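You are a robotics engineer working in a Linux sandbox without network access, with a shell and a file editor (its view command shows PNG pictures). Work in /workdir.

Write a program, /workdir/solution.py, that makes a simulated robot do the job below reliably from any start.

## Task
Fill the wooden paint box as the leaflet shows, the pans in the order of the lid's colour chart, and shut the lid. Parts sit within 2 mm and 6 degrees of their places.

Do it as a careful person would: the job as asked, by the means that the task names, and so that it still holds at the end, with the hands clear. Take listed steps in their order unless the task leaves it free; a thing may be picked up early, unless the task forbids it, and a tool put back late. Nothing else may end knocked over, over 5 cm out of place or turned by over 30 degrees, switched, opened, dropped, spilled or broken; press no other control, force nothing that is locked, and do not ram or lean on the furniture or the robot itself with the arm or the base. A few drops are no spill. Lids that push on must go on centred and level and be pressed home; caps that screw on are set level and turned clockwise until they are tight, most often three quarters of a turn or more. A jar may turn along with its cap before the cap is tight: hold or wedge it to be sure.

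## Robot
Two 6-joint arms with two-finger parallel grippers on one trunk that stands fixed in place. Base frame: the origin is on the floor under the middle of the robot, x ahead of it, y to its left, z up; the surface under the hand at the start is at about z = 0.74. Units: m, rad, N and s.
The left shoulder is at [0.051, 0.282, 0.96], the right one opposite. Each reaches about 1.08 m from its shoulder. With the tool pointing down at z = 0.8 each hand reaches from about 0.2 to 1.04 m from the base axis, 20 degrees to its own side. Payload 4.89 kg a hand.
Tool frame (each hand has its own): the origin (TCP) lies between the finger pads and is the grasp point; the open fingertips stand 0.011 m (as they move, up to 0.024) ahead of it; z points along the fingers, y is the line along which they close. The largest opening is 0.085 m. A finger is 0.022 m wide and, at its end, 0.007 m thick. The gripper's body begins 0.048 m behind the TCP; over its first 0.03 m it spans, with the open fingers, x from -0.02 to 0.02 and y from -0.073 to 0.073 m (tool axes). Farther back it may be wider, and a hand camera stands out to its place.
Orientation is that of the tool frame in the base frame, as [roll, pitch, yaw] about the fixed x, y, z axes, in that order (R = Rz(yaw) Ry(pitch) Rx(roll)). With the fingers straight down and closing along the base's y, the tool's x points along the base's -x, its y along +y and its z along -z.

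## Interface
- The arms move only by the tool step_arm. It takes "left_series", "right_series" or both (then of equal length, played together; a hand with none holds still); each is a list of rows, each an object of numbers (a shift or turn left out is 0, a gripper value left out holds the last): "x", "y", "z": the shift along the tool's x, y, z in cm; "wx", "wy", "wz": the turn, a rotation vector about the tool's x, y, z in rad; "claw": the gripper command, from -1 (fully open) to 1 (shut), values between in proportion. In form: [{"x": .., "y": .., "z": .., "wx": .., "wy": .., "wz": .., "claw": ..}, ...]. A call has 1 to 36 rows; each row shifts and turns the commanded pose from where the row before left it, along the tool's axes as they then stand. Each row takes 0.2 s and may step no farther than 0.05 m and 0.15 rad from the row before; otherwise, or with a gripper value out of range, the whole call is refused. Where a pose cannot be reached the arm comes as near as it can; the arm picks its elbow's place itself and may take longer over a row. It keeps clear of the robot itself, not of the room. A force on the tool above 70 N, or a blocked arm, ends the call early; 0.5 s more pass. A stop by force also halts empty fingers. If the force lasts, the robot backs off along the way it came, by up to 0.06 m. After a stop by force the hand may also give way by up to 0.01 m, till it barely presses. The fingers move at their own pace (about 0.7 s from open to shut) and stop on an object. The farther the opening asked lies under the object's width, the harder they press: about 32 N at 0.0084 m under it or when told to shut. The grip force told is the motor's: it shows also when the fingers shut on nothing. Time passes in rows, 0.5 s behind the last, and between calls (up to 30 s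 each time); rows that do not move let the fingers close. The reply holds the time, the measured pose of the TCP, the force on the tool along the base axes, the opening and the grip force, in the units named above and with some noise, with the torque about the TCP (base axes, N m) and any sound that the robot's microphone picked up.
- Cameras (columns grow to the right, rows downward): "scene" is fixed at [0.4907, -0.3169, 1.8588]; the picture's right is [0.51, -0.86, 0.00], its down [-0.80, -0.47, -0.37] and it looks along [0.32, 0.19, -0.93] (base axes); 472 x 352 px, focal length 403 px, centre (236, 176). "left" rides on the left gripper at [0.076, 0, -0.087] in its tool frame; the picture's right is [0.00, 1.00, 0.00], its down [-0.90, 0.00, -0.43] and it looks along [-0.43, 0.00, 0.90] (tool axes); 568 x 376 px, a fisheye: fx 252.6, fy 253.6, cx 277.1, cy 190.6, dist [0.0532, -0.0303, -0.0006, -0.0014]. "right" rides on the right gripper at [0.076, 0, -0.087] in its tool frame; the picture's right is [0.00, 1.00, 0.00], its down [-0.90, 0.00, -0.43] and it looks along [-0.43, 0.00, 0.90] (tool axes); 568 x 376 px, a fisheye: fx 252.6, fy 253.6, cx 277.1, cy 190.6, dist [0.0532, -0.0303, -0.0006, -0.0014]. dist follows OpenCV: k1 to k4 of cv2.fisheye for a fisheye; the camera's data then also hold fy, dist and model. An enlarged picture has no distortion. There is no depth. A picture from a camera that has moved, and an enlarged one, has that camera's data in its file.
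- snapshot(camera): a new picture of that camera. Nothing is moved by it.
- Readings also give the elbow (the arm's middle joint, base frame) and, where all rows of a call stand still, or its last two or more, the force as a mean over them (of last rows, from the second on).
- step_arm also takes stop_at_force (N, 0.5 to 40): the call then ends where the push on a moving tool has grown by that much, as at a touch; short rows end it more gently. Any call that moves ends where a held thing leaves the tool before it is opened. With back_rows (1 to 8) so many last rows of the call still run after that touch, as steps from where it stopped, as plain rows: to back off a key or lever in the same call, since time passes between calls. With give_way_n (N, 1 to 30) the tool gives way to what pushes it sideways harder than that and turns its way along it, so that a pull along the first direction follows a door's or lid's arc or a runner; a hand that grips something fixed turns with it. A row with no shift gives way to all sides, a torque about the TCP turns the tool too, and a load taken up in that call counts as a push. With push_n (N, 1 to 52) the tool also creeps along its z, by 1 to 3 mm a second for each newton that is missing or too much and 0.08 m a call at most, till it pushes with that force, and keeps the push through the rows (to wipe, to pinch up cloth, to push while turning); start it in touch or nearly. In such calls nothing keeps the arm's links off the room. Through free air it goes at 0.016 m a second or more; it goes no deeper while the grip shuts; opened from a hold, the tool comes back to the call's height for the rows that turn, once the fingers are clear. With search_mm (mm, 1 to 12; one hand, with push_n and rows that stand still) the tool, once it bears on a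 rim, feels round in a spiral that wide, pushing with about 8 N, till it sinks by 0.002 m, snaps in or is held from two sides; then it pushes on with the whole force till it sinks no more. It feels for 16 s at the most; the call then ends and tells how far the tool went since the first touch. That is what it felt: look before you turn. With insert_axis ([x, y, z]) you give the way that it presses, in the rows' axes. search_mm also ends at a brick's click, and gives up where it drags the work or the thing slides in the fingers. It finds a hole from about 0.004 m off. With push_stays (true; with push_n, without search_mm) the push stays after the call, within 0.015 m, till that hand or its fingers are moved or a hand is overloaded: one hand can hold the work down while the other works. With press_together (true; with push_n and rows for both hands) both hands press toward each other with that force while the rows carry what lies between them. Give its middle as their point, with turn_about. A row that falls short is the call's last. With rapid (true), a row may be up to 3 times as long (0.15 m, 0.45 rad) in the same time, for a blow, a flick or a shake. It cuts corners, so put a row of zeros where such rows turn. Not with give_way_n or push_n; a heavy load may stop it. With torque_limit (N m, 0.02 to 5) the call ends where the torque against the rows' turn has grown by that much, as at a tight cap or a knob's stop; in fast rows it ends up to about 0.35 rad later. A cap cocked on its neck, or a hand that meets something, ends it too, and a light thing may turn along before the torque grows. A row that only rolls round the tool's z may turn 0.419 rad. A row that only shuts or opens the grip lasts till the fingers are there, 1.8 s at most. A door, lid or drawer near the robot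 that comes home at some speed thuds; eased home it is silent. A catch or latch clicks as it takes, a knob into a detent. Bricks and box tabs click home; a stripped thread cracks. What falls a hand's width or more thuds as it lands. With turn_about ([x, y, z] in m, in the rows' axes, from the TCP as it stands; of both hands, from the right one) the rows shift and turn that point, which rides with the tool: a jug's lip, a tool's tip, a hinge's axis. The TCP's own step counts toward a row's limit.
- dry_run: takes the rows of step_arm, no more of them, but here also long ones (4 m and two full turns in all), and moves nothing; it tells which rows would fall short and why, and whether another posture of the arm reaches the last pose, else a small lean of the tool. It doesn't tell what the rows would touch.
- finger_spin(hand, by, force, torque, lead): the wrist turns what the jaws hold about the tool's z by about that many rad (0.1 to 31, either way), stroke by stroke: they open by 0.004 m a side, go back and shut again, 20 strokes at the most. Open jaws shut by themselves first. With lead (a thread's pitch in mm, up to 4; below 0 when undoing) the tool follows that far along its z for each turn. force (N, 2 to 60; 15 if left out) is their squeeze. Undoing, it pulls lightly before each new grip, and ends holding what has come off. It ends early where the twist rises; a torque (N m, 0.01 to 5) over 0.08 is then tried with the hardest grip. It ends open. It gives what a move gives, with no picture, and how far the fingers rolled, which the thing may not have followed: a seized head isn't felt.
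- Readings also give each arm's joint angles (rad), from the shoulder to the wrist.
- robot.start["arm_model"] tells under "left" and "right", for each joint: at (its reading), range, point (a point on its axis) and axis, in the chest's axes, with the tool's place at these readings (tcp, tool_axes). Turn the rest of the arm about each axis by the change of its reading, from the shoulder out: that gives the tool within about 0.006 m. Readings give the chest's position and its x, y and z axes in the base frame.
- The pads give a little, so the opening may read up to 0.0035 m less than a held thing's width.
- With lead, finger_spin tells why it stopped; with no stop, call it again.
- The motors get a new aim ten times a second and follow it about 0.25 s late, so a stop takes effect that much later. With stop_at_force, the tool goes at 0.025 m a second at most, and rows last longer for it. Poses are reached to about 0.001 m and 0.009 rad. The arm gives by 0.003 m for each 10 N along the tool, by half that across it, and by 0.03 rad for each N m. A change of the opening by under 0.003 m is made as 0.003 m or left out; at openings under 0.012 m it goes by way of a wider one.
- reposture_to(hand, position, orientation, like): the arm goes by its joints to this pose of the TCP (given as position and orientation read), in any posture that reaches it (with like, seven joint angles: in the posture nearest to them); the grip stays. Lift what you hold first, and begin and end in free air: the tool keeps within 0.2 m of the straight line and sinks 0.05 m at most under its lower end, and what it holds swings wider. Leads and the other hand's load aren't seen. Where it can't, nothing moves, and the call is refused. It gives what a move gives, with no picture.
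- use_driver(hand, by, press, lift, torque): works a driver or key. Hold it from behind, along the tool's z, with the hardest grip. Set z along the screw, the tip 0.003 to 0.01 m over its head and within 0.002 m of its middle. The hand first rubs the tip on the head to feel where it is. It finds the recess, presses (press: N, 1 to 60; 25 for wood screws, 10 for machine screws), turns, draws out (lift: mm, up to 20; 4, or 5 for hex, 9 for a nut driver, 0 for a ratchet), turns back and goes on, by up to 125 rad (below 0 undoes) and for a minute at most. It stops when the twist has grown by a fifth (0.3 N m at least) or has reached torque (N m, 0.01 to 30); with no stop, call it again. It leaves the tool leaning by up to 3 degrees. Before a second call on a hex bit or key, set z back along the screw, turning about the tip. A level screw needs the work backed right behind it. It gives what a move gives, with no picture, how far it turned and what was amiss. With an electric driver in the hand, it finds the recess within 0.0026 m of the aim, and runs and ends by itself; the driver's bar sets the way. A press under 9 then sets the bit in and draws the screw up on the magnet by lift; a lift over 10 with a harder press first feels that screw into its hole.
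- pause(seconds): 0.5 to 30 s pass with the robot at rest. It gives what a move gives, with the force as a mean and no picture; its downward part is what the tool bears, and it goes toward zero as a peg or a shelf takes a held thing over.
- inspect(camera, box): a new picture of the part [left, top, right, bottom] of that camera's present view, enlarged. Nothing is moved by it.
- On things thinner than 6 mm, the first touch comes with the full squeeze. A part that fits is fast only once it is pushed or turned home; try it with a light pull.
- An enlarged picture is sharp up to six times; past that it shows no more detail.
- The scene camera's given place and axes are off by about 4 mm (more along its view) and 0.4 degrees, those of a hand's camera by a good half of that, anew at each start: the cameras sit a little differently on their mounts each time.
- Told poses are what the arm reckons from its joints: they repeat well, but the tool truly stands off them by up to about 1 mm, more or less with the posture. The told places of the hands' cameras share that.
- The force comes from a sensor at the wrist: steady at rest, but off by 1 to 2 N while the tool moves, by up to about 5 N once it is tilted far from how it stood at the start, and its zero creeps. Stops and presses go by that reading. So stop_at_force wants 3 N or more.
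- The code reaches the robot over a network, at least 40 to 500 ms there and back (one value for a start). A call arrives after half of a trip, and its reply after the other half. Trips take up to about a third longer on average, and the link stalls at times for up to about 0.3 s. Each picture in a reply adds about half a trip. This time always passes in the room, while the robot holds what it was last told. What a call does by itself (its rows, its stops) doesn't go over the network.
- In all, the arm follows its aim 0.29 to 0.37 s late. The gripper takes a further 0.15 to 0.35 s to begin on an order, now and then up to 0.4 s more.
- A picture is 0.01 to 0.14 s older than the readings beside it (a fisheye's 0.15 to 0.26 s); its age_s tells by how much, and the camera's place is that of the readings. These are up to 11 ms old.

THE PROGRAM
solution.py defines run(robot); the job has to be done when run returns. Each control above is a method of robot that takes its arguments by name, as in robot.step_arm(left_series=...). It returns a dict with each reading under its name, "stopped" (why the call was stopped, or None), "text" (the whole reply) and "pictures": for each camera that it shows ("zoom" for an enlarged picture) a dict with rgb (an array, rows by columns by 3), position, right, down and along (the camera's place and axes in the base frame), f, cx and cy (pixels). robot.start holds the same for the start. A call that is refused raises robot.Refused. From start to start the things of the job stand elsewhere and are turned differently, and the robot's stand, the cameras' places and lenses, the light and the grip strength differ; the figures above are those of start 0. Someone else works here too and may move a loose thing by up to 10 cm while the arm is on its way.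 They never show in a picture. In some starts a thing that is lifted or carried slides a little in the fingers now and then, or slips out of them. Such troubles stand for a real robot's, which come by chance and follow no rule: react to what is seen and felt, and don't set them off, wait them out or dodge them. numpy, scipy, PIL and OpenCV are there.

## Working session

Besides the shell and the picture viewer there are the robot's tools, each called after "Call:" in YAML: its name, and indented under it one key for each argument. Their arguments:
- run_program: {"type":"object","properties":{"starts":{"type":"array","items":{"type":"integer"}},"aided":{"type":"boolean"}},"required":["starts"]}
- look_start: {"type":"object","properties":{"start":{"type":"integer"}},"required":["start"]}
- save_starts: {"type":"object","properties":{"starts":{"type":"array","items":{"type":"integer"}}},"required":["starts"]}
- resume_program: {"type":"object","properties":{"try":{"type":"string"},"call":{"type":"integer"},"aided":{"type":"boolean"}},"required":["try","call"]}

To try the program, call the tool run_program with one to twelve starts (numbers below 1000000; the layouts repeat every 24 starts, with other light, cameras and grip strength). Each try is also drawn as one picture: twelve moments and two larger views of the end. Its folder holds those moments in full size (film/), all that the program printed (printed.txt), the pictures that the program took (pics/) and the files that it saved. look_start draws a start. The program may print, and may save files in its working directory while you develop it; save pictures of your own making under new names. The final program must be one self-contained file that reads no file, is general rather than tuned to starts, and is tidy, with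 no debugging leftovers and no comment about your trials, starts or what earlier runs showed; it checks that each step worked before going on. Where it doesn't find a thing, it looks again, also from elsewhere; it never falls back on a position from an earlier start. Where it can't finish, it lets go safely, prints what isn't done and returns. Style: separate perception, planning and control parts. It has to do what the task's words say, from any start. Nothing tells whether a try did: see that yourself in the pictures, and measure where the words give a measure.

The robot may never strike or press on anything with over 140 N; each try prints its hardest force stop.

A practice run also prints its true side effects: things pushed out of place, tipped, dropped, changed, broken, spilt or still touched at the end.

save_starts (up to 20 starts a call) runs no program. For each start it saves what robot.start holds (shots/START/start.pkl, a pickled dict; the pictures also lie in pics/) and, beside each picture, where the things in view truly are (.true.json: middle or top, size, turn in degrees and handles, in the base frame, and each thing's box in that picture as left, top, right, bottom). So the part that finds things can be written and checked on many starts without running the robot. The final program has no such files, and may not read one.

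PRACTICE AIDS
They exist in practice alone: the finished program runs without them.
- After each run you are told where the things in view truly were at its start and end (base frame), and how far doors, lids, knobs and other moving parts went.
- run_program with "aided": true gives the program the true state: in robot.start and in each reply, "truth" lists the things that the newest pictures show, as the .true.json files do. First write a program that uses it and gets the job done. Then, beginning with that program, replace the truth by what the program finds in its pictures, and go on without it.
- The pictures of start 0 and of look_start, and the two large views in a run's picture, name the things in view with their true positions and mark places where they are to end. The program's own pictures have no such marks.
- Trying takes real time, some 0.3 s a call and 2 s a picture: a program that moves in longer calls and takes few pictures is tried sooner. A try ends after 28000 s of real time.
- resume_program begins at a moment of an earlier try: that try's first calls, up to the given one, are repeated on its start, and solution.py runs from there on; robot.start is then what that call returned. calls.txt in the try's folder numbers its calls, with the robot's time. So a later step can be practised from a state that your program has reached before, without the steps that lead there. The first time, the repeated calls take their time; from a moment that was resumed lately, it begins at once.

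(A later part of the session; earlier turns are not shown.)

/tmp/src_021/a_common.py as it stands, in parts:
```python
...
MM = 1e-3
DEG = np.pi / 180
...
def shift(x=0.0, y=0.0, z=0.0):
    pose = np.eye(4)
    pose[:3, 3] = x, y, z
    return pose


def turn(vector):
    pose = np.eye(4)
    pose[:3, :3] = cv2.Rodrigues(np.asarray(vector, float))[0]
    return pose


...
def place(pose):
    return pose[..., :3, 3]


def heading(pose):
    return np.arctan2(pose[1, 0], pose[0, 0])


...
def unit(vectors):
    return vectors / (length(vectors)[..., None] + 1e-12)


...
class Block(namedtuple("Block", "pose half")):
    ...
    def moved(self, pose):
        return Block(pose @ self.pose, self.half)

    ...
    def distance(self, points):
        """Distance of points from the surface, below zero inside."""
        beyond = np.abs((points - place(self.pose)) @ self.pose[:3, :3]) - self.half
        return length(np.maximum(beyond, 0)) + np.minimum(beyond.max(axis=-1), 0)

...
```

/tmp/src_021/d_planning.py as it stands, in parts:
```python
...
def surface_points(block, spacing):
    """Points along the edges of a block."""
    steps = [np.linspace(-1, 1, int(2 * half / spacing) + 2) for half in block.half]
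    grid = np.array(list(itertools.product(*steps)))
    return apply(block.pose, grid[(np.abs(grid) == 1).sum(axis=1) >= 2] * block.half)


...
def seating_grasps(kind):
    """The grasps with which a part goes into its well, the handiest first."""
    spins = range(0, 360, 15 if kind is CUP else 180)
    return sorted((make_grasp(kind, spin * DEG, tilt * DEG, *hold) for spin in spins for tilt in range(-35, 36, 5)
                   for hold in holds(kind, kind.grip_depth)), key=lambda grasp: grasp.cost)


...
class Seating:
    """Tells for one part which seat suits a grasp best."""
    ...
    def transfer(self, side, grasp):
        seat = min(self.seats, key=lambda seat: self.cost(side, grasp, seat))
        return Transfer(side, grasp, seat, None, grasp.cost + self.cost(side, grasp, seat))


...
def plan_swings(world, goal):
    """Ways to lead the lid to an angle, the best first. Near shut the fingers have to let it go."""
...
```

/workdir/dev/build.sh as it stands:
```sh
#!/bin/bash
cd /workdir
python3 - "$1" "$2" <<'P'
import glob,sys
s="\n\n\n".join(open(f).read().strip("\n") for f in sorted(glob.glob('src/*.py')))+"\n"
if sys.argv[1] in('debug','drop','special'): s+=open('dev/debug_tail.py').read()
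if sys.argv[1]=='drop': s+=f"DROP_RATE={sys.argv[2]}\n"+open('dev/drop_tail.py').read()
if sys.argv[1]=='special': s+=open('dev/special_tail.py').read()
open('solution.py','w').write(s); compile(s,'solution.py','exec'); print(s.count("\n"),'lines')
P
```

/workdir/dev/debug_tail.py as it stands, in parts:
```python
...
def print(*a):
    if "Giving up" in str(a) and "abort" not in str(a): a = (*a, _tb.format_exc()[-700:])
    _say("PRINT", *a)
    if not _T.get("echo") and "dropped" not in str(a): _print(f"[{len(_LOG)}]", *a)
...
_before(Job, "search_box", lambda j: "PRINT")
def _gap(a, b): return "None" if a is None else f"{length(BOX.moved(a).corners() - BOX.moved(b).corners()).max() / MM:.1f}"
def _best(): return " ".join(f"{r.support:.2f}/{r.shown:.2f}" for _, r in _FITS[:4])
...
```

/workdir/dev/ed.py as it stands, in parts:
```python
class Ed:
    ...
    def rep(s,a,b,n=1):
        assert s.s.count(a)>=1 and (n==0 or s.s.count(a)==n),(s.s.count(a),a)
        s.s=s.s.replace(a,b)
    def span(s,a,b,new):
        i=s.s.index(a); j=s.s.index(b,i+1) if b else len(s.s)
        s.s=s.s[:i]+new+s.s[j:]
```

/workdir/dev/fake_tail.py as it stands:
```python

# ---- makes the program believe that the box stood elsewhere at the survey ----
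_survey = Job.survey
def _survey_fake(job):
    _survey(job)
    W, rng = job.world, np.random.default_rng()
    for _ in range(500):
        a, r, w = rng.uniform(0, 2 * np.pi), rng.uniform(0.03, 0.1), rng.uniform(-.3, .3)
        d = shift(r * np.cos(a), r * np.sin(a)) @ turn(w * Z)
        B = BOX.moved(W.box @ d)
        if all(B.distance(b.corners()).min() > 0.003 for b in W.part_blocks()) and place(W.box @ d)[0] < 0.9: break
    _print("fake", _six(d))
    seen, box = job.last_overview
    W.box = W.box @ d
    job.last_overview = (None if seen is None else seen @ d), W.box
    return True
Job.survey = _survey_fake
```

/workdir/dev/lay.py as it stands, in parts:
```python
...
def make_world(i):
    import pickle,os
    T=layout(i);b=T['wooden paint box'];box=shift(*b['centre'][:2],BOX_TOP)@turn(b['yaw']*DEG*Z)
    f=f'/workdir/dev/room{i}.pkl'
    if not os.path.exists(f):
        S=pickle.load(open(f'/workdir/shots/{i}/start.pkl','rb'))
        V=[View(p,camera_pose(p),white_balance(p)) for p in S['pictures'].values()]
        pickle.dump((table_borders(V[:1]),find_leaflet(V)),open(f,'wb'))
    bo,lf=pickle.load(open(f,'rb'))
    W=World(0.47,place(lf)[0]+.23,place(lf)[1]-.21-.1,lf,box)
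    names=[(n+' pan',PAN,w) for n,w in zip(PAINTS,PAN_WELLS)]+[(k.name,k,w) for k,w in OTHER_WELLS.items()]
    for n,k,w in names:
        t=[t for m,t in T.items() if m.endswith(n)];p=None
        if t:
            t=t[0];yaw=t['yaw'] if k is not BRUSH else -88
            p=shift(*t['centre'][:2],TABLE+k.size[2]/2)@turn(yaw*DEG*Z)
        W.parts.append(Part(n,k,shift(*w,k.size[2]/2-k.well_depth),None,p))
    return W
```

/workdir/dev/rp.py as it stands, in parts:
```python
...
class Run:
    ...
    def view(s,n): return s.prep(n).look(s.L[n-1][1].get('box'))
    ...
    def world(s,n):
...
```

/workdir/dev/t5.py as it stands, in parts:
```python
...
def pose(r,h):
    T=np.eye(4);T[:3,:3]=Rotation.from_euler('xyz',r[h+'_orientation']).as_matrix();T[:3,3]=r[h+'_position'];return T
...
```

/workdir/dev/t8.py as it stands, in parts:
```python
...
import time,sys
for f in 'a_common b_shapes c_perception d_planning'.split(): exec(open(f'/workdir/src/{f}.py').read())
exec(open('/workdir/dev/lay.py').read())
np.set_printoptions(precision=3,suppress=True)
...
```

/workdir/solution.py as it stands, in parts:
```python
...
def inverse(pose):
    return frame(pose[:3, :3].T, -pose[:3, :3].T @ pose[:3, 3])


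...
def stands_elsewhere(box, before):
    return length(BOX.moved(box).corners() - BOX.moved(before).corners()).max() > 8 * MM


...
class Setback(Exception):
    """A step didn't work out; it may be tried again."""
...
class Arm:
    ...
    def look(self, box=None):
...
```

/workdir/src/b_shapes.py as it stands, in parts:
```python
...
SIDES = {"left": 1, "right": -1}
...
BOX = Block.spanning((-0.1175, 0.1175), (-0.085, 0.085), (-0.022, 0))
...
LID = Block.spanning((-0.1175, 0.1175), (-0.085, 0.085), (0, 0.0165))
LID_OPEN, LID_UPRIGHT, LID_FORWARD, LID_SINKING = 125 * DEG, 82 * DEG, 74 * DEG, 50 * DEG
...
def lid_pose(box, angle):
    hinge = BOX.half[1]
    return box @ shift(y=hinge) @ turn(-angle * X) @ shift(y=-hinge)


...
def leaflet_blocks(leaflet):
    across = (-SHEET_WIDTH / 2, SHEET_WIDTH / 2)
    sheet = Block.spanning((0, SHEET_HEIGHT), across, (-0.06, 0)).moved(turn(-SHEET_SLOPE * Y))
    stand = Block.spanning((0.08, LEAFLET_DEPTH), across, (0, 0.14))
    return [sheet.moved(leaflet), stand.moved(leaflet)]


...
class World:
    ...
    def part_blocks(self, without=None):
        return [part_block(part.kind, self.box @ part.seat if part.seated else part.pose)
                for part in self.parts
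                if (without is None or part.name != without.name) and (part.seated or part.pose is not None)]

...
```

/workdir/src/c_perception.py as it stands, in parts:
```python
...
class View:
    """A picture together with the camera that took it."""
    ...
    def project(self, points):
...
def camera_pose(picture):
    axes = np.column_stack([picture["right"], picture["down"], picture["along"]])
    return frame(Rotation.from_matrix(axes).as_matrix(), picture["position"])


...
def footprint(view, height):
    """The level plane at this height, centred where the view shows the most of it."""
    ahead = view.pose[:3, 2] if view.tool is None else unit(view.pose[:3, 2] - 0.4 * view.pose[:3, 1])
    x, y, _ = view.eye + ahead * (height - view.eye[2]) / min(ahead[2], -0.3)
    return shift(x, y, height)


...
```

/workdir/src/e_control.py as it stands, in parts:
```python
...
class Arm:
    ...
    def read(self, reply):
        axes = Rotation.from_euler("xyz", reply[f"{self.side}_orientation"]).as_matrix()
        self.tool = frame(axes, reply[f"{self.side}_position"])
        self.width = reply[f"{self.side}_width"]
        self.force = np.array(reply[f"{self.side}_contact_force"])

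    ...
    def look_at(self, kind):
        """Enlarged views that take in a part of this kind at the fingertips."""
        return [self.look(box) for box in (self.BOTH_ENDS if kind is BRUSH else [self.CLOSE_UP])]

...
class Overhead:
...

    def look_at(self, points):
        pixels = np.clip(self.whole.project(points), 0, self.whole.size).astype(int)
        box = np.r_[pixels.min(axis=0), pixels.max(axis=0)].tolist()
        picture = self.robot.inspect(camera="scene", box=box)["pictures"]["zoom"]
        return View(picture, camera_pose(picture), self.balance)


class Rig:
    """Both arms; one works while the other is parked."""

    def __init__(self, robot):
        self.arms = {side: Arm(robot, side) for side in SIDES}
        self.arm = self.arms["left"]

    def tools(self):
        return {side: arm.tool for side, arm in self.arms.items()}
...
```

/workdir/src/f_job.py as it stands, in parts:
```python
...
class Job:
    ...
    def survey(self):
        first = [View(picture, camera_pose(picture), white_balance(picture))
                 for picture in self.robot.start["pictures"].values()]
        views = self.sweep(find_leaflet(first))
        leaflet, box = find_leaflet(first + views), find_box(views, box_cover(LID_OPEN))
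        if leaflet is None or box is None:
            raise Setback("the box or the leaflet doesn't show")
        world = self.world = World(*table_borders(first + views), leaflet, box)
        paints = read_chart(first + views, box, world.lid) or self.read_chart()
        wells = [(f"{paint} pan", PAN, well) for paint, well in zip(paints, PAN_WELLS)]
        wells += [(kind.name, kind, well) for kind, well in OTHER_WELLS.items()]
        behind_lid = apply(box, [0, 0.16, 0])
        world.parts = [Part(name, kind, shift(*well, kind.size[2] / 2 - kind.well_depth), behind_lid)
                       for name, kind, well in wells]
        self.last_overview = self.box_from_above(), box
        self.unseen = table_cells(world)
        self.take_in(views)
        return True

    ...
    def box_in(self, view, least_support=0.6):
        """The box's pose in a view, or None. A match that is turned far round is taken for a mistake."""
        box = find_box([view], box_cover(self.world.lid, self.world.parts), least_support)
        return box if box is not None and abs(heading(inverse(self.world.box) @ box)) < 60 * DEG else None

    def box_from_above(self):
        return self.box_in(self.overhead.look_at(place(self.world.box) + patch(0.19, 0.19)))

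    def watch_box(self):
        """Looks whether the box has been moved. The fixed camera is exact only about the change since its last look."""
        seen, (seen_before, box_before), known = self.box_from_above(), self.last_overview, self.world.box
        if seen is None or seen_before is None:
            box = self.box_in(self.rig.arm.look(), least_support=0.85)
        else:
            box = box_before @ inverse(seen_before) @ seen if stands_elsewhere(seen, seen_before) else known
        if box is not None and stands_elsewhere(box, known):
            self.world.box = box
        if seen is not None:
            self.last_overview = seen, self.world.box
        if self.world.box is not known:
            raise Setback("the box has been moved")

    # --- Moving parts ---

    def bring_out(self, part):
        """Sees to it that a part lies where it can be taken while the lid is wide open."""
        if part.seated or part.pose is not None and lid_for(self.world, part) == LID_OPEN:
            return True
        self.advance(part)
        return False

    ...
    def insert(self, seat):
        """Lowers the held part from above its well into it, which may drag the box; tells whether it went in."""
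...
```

View /tmp/m3.png

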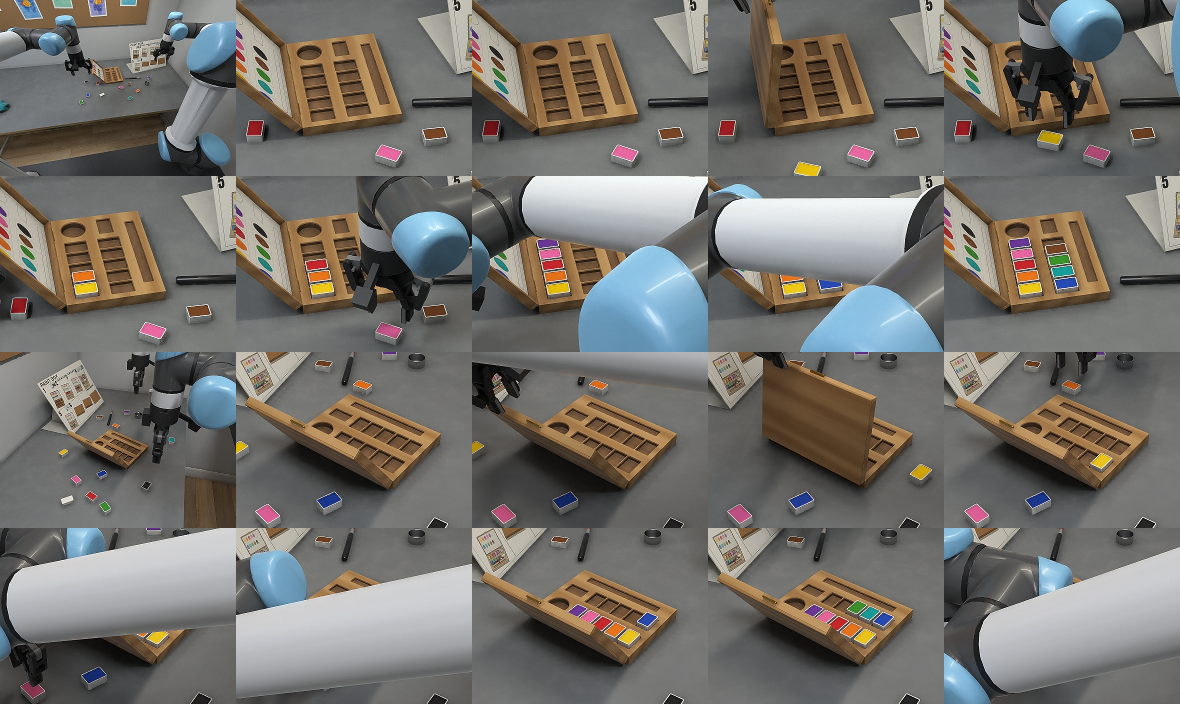

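```bash
cd /workdir; cat > /tmp/e.py <<'E'
import sys; sys.path.insert(0,'/workdir/dev')
from ed import Ed
with Ed('src/c_perception.py') as e:
    e.rep('''    ahead = view.pose[:3, 2] if view.tool is None else unit(view.pose[:3, 2] - 0.4 * view.pose[:3, 1])
''','''    aside = (view.size / 2 - view.centre) / view.focal if view.tool is None else (0, -0.4)
    ahead = view.pose[:3, :3] @ unit(np.r_[aside, 1])
''')
with Ed('src/e_control.py') as e:
    e.span('''    def look_at(self, points):
        pixels''','''class Rig:''','''    def look_at(self, points):
        """An enlarged view of these points; the whole view if they lie outside of it."""
        pixels = np.clip(self.whole.project(points), 0, self.whole.size).astype(int)
        box = np.r_[pixels.min(axis=0), pixels.max(axis=0)].tolist()
        try:
            picture = self.robot.inspect(camera="scene", box=box)["pictures"]["zoom"]
        except self.robot.Refused:
            picture = self.robot.snapshot(camera="scene")["pictures"]["scene"]
        return View(picture, camera_pose(picture), self.balance)


''')
E
python /tmp/e.py; cat > dev/t10.py <<'E'
"""Moved box: can the planner still do the job?"""
import time,sys
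for f in 'a_common b_shapes c_perception d_planning'.split(): exec(open(f'/workdir/src/{f}.py').read())
exec(open('/workdir/dev/lay.py').read())
np.set_printoptions(precision=3,suppress=True)
rng=np.random.default_rng(int(sys.argv[1]));t0=time.time();n=0;bad=0
while time.time()-t0<float(sys.argv[2]):
    i=rng.integers(24);W=make_world(i)
    for _ in range(200):
        a=rng.uniform(0,2*np.pi);B=shift(*rng.uniform(.04,.1)*np.array([np.cos(a),np.sin(a)]))@W.box@turn(rng.uniform(-20,20)*DEG*Z)
        P=np.vstack([surface_points(b,10*MM) for b in W.part_blocks()+leaflet_blocks(W.leaflet)])
        if min(b.distance(P).min() for b in (BOX.moved(B),LID.moved(lid_pose(B,LID_OPEN))))>.004 and min(b.distance(surface_points(LID.moved(lid_pose(B,LID_OPEN)),.01)).min() for b in leaflet_blocks(W.leaflet))>.004: break
    else: continue
    B0,W.box=W.box,B;n+=1;msg=[]
    full=replace(W,parts=[replace(p,seated=True) for p in W.parts])
    if next(plan_swings(full,0),None) is None: msg.append('SHUT')
    for k in (0,4,5,9,10,11,12):
        w=replace(W,parts=[replace(p,seated=j<k) for j,p in enumerate(W.parts)]);S=Seating(w,w.parts[k])
        if not any(S.transfer(s,g).cost<np.inf for g in seating_grasps(w.parts[k].kind) for s in SIDES): msg.append('SEAT '+w.parts[k].name)
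    if msg: bad+=1;print(i,msg,place(B0)[:2],round(heading(B0)/DEG),'->',place(B)[:2],round(heading(B)/DEG),flush=True)
print(bad,'of',n)
E
export OMP_NUM_THREADS=1 OPENBLAS_NUM_THREADS=1; python dev/t10.py 1 400 > /tmp/o1 2>&1 & python dev/t10.py 2 400 > /tmp/o2 2>&1; wait; cat /tmp/o1 /tmp/o2
```

```text
0 ['SEAT wax block'] [ 0.873 -0.013] 20 -> [0.953 0.032] 34
10 ['SEAT black pan', 'SEAT wax block', 'SEAT water cup'] [0.913 0.057] -9 -> [0.996 0.027] 10
10 ['SEAT wax block'] [0.913 0.057] -9 -> [0.97  0.064] 2
1 ['SHUT'] [ 0.803 -0.18 ] -87 -> [ 0.888 -0.15 ] -77
10 ['SEAT wax block', 'SEAT water cup'] [0.913 0.057] -9 -> [0.953 0.05 ] -12
14 ['SEAT brush'] [ 0.92  -0.113] 12 -> [ 0.985 -0.186] 14
20 ['SHUT'] [ 0.81 -0.02] -90 -> [ 0.862 -0.016] -86
16 ['SEAT wax block'] [0.915 0.128] -1 -> [0.97  0.097] 12
1 ['SHUT'] [ 0.803 -0.18 ] -87 -> [ 0.865 -0.173] -80
10 ['SEAT wax block', 'SEAT water cup'] [0.913 0.057] -9 -> [0.952 0.009] -18
10 ['SEAT wax block', 'SEAT water cup'] [0.913 0.057] -9 -> [0.953 0.025] -21
1 ['SHUT'] [ 0.803 -0.18 ] -87 -> [ 0.879 -0.15 ] -81
20 ['SHUT'] [ 0.81 -0.02] -90 -> [ 0.886 -0.014] -88
10 ['SEAT wax block', 'SEAT water cup'] [0.913 0.057] -9 -> [1.004 0.067] -2
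14 ['SEAT wax block', 'SEAT water cup'] [ 0.92  -0.113] 12 -> [ 1.008 -0.156] 14
0 ['SEAT wax block'] [ 0.873 -0.013] 20 -> [0.954 0.036] 11
1 ['SHUT'] [ 0.803 -0.18 ] -87 -> [ 0.877 -0.158] -73
10 ['SEAT wax block', 'SEAT water cup'] [0.913 0.057] -9 -> [0.964 0.014] 6
10 ['SEAT wax block'] [0.913 0.057] -9 -> [0.959 0.065] 0
16 ['SEAT wax block'] [0.915 0.128] -1 -> [0.973 0.16 ] 9
14 ['SEAT wax block'] [ 0.92  -0.113] 12 -> [ 0.996 -0.161] 19
1 ['SHUT'] [ 0.803 -0.18 ] -87 -> [ 0.871 -0.13 ] -77
16 ['SEAT wax block'] [0.915 0.128] -1 -> [0.948 0.095] 11
1 ['SHUT'] [ 0.803 -0.18 ] -87 -> [ 0.864 -0.155] -78
0 ['SEAT wax block'] [ 0.873 -0.013] 20 -> [0.937 0.01 ] 19
10 ['SEAT wax block', 'SEAT water cup'] [0.913 0.057] -9 -> [0.997 0.073] -1
10 ['SEAT wax block'] [0.913 0.057] -9 -> [0.936 0.017] -11
1 ['SHUT'] [ 0.803 -0.18 ] -87 -> [ 0.887 -0.131] -82
14 ['SEAT wax block', 'SEAT water cup'] [ 0.92  -0.113] 12 -> [ 0.993 -0.077] 26
10 ['SEAT wax block', 'SEAT water cup'] [0.913 0.057] -9 -> [0.992 0.052] -14
21 ['SEAT brush'] [ 0.811 -0.052] 87 -> [ 0.909 -0.067] 99
31 of 368
16 ['SEAT wax block'] [0.915 0.128] -1 -> [0.948 0.067] 7
0 ['SEAT water cup'] [ 0.873 -0.013] 20 -> [ 0.955 -0.066] 2
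16 ['SEAT wax block', 'SEAT water cup'] [0.915 0.128] -1 -> [1.008 0.16 ] 4
4 ['SEAT wax block', 'SEAT water cup'] [ 0.882 -0.095] 3 -> [ 0.976 -0.093] 10
9 ['SHUT'] [ 0.78  -0.019] -102 -> [ 0.852 -0.062] -87
14 ['SEAT wax block', 'SEAT water cup'] [ 0.92  -0.113] 12 -> [ 1.013 -0.106] 30
14 ['SEAT wax block', 'SEAT water cup'] [ 0.92  -0.113] 12 -> [ 0.994 -0.114] 0
1 ['SHUT'] [ 0.803 -0.18 ] -87 -> [ 0.879 -0.156] -72
1 ['SHUT'] [ 0.803 -0.18 ] -87 -> [ 0.882 -0.157] -76
16 ['SEAT wax block'] [0.915 0.128] -1 -> [0.967 0.091] 15
4 ['SEAT water cup'] [ 0.882 -0.095] 3 -> [ 0.964 -0.1  ] 0
1 ['SHUT'] [ 0.803 -0.18 ] -87 -> [ 0.885 -0.168] -69
10 ['SEAT wax block', 'SEAT water cup'] [0.913 0.057] -9 -> [0.952 0.03 ] -9
9 ['SHUT'] [ 0.78  -0.019] -102 -> [0.866 0.021] -98
16 ['SEAT wax block'] [0.915 0.128] -1 -> [0.954 0.092] 0
1 ['SHUT'] [ 0.803 -0.18 ] -87 -> [ 0.888 -0.159] -85
12 ['SHUT'] [ 0.784 -0.016] -88 -> [ 0.875 -0.038] -93
16 ['SEAT wax block'] [0.915 0.128] -1 -> [0.984 0.125] 9
10 ['SEAT wax block', 'SEAT water cup'] [0.913 0.057] -9 -> [0.979 0.057] -7
10 ['SEAT wax block'] [0.913 0.057] -9 -> [0.947 0.017] -18
16 ['SEAT wax block'] [0.915 0.128] -1 -> [0.956 0.093] -8
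10 ['SEAT wax block'] [0.913 0.057] -9 -> [0.931 0.017] 8
20 ['SHUT'] [ 0.81 -0.02] -90 -> [ 0.868 -0.014] -97
21 ['SEAT brush'] [ 0.811 -0.052] 87 -> [ 0.897 -0.057] 89
14 ['SEAT wax block', 'SEAT water cup'] [ 0.92  -0.113] 12 -> [ 1.   -0.15] 13
23 ['SEAT wax block'] [0.859 0.105] 22 -> [0.933 0.039] 28
16 ['SEAT wax block'] [0.915 0.128] -1 -> [0.984 0.188] 2
23 ['SEAT wax block'] [0.859 0.105] 22 -> [0.953 0.127] 25
16 ['SEAT wax block'] [0.915 0.128] -1 -> [0.965 0.113] 7
10 ['SEAT wax block', 'SEAT water cup'] [0.913 0.057] -9 -> [0.987 0.054] -3
10 ['SEAT wax block', 'SEAT water cup'] [0.913 0.057] -9 -> [ 0.958 -0.026] -11
14 ['SEAT wax block', 'SEAT water cup'] [ 0.92  -0.113] 12 -> [ 1.014 -0.114] 10
10 ['SEAT wax block', 'SEAT water cup'] [0.913 0.057] -9 -> [ 0.954 -0.005] 2
23 ['SEAT wax block'] [0.859 0.105] 22 -> [0.949 0.109] 23
16 ['SEAT wax block', 'SEAT water cup'] [0.915 0.128] -1 -> [0.969 0.069] -6
12 ['SHUT'] [ 0.784 -0.016] -88 -> [ 0.867 -0.032] -92
36 of 358
```

```bash
cd /workdir; sed -e 's/rng.integers(24)/rng.choice([0,1,4,9,10,10,10,12,14,16,16,20,21,23])/; s/uniform(.04,.1)/uniform(.005,.018)/; s/uniform(-20,20)/uniform(-4,4)/' dev/t10.py > /tmp/t11.py; export OMP_NUM_THREADS=1 OPENBLAS_NUM_THREADS=1; python /tmp/t11.py 1 200 > /tmp/o1 2>&1 & python /tmp/t11.py 2 200 > /tmp/o2 2>&1; wait; cat /tmp/o1 /tmp/o2 | tail -30; grep -h "PICK wa" runs/0{19,20}_start{130,136,134,120,143}/trace.txt 2>/dev/null
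```

```text
0 of 238
0 of 248
[206 548s] PICK wax block left tilt 25 w24 o36 
[219 584s] PICK water cup left tilt 25 w44 o56 
[195 414s] PICK wax block right tilt 25 w24 o36 
[209 454s] PICK water cup right tilt 25 w44 o56 
[216 549s] PICK wax block left tilt 0 w42 o54 fetch
[233 603s] PICK wax block right tilt 25 w24 o36 
[248 645s] PICK water cup left tilt 15 w44 o56 
[214 524s] PICK wax block left tilt 10 w24 o36 
[227 553s] PICK water cup left tilt 30 w44 o56 
[179 412s] PICK wax block left tilt 25 w24 o36 
[192 443s] PICK water cup left tilt 20 w44 o56 
```

```bash
cd /workdir; cat > /tmp/e.py <<'E'
import sys; sys.path.insert(0,'/workdir/dev')
from ed import Ed
with Ed('src/f_job.py') as e:
    e.span('    def watch_box(self):','    # --- Moving parts ---','''    def watch_box(self):
        """Looks whether the box has been moved while the arm was on its way.

        The fixed camera's pose is rough, so only the change since its last sight of the box counts.
        """
        known, seen, box = self.world.box, self.box_from_above(), None
        known_then, seen_then = self.last_overview
        if seen is None or seen_then is None:
            box = self.box_in(self.rig.arm.look(), least_support=0.85)
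        elif stands_elsewhere(seen, seen_then):
            box = known_then @ inverse(seen_then) @ seen
        moved = box is not None and stands_elsewhere(box, known)
        self.world.box = box if moved else known
        if seen is not None:
            self.last_overview = self.world.box, seen
        if moved:
            raise Setback("the box has been moved")

''')
    e.rep('self.last_overview = self.box_from_above(), box','self.last_overview = box, self.box_from_above()')
E
python /tmp/e.py; python - <<'E'
s=open('/workdir/dev/debug_tail.py').read()
open('/workdir/dev/debug_tail.py','w').write(s[:s.index('def _gap(a, b)')])
s=open('/workdir/dev/fake_tail.py').read().replace('seen, box = job.last_overview','box, seen = job.last_overview').replace('(None if seen is None else seen @ d), W.box','W.box, (None if seen is None else seen @ d)')
open('/workdir/dev/fake_tail.py','w').write(s)
E
dev/build.sh; awk 'length>120' solution.py; python -m pyflakes solution.py 2>&1 | head; diff dev/solution_021.py solution.py | grep -c '^[<>]'
```

```text
2182 lines
python3.13: No module named pyflakes
84
```

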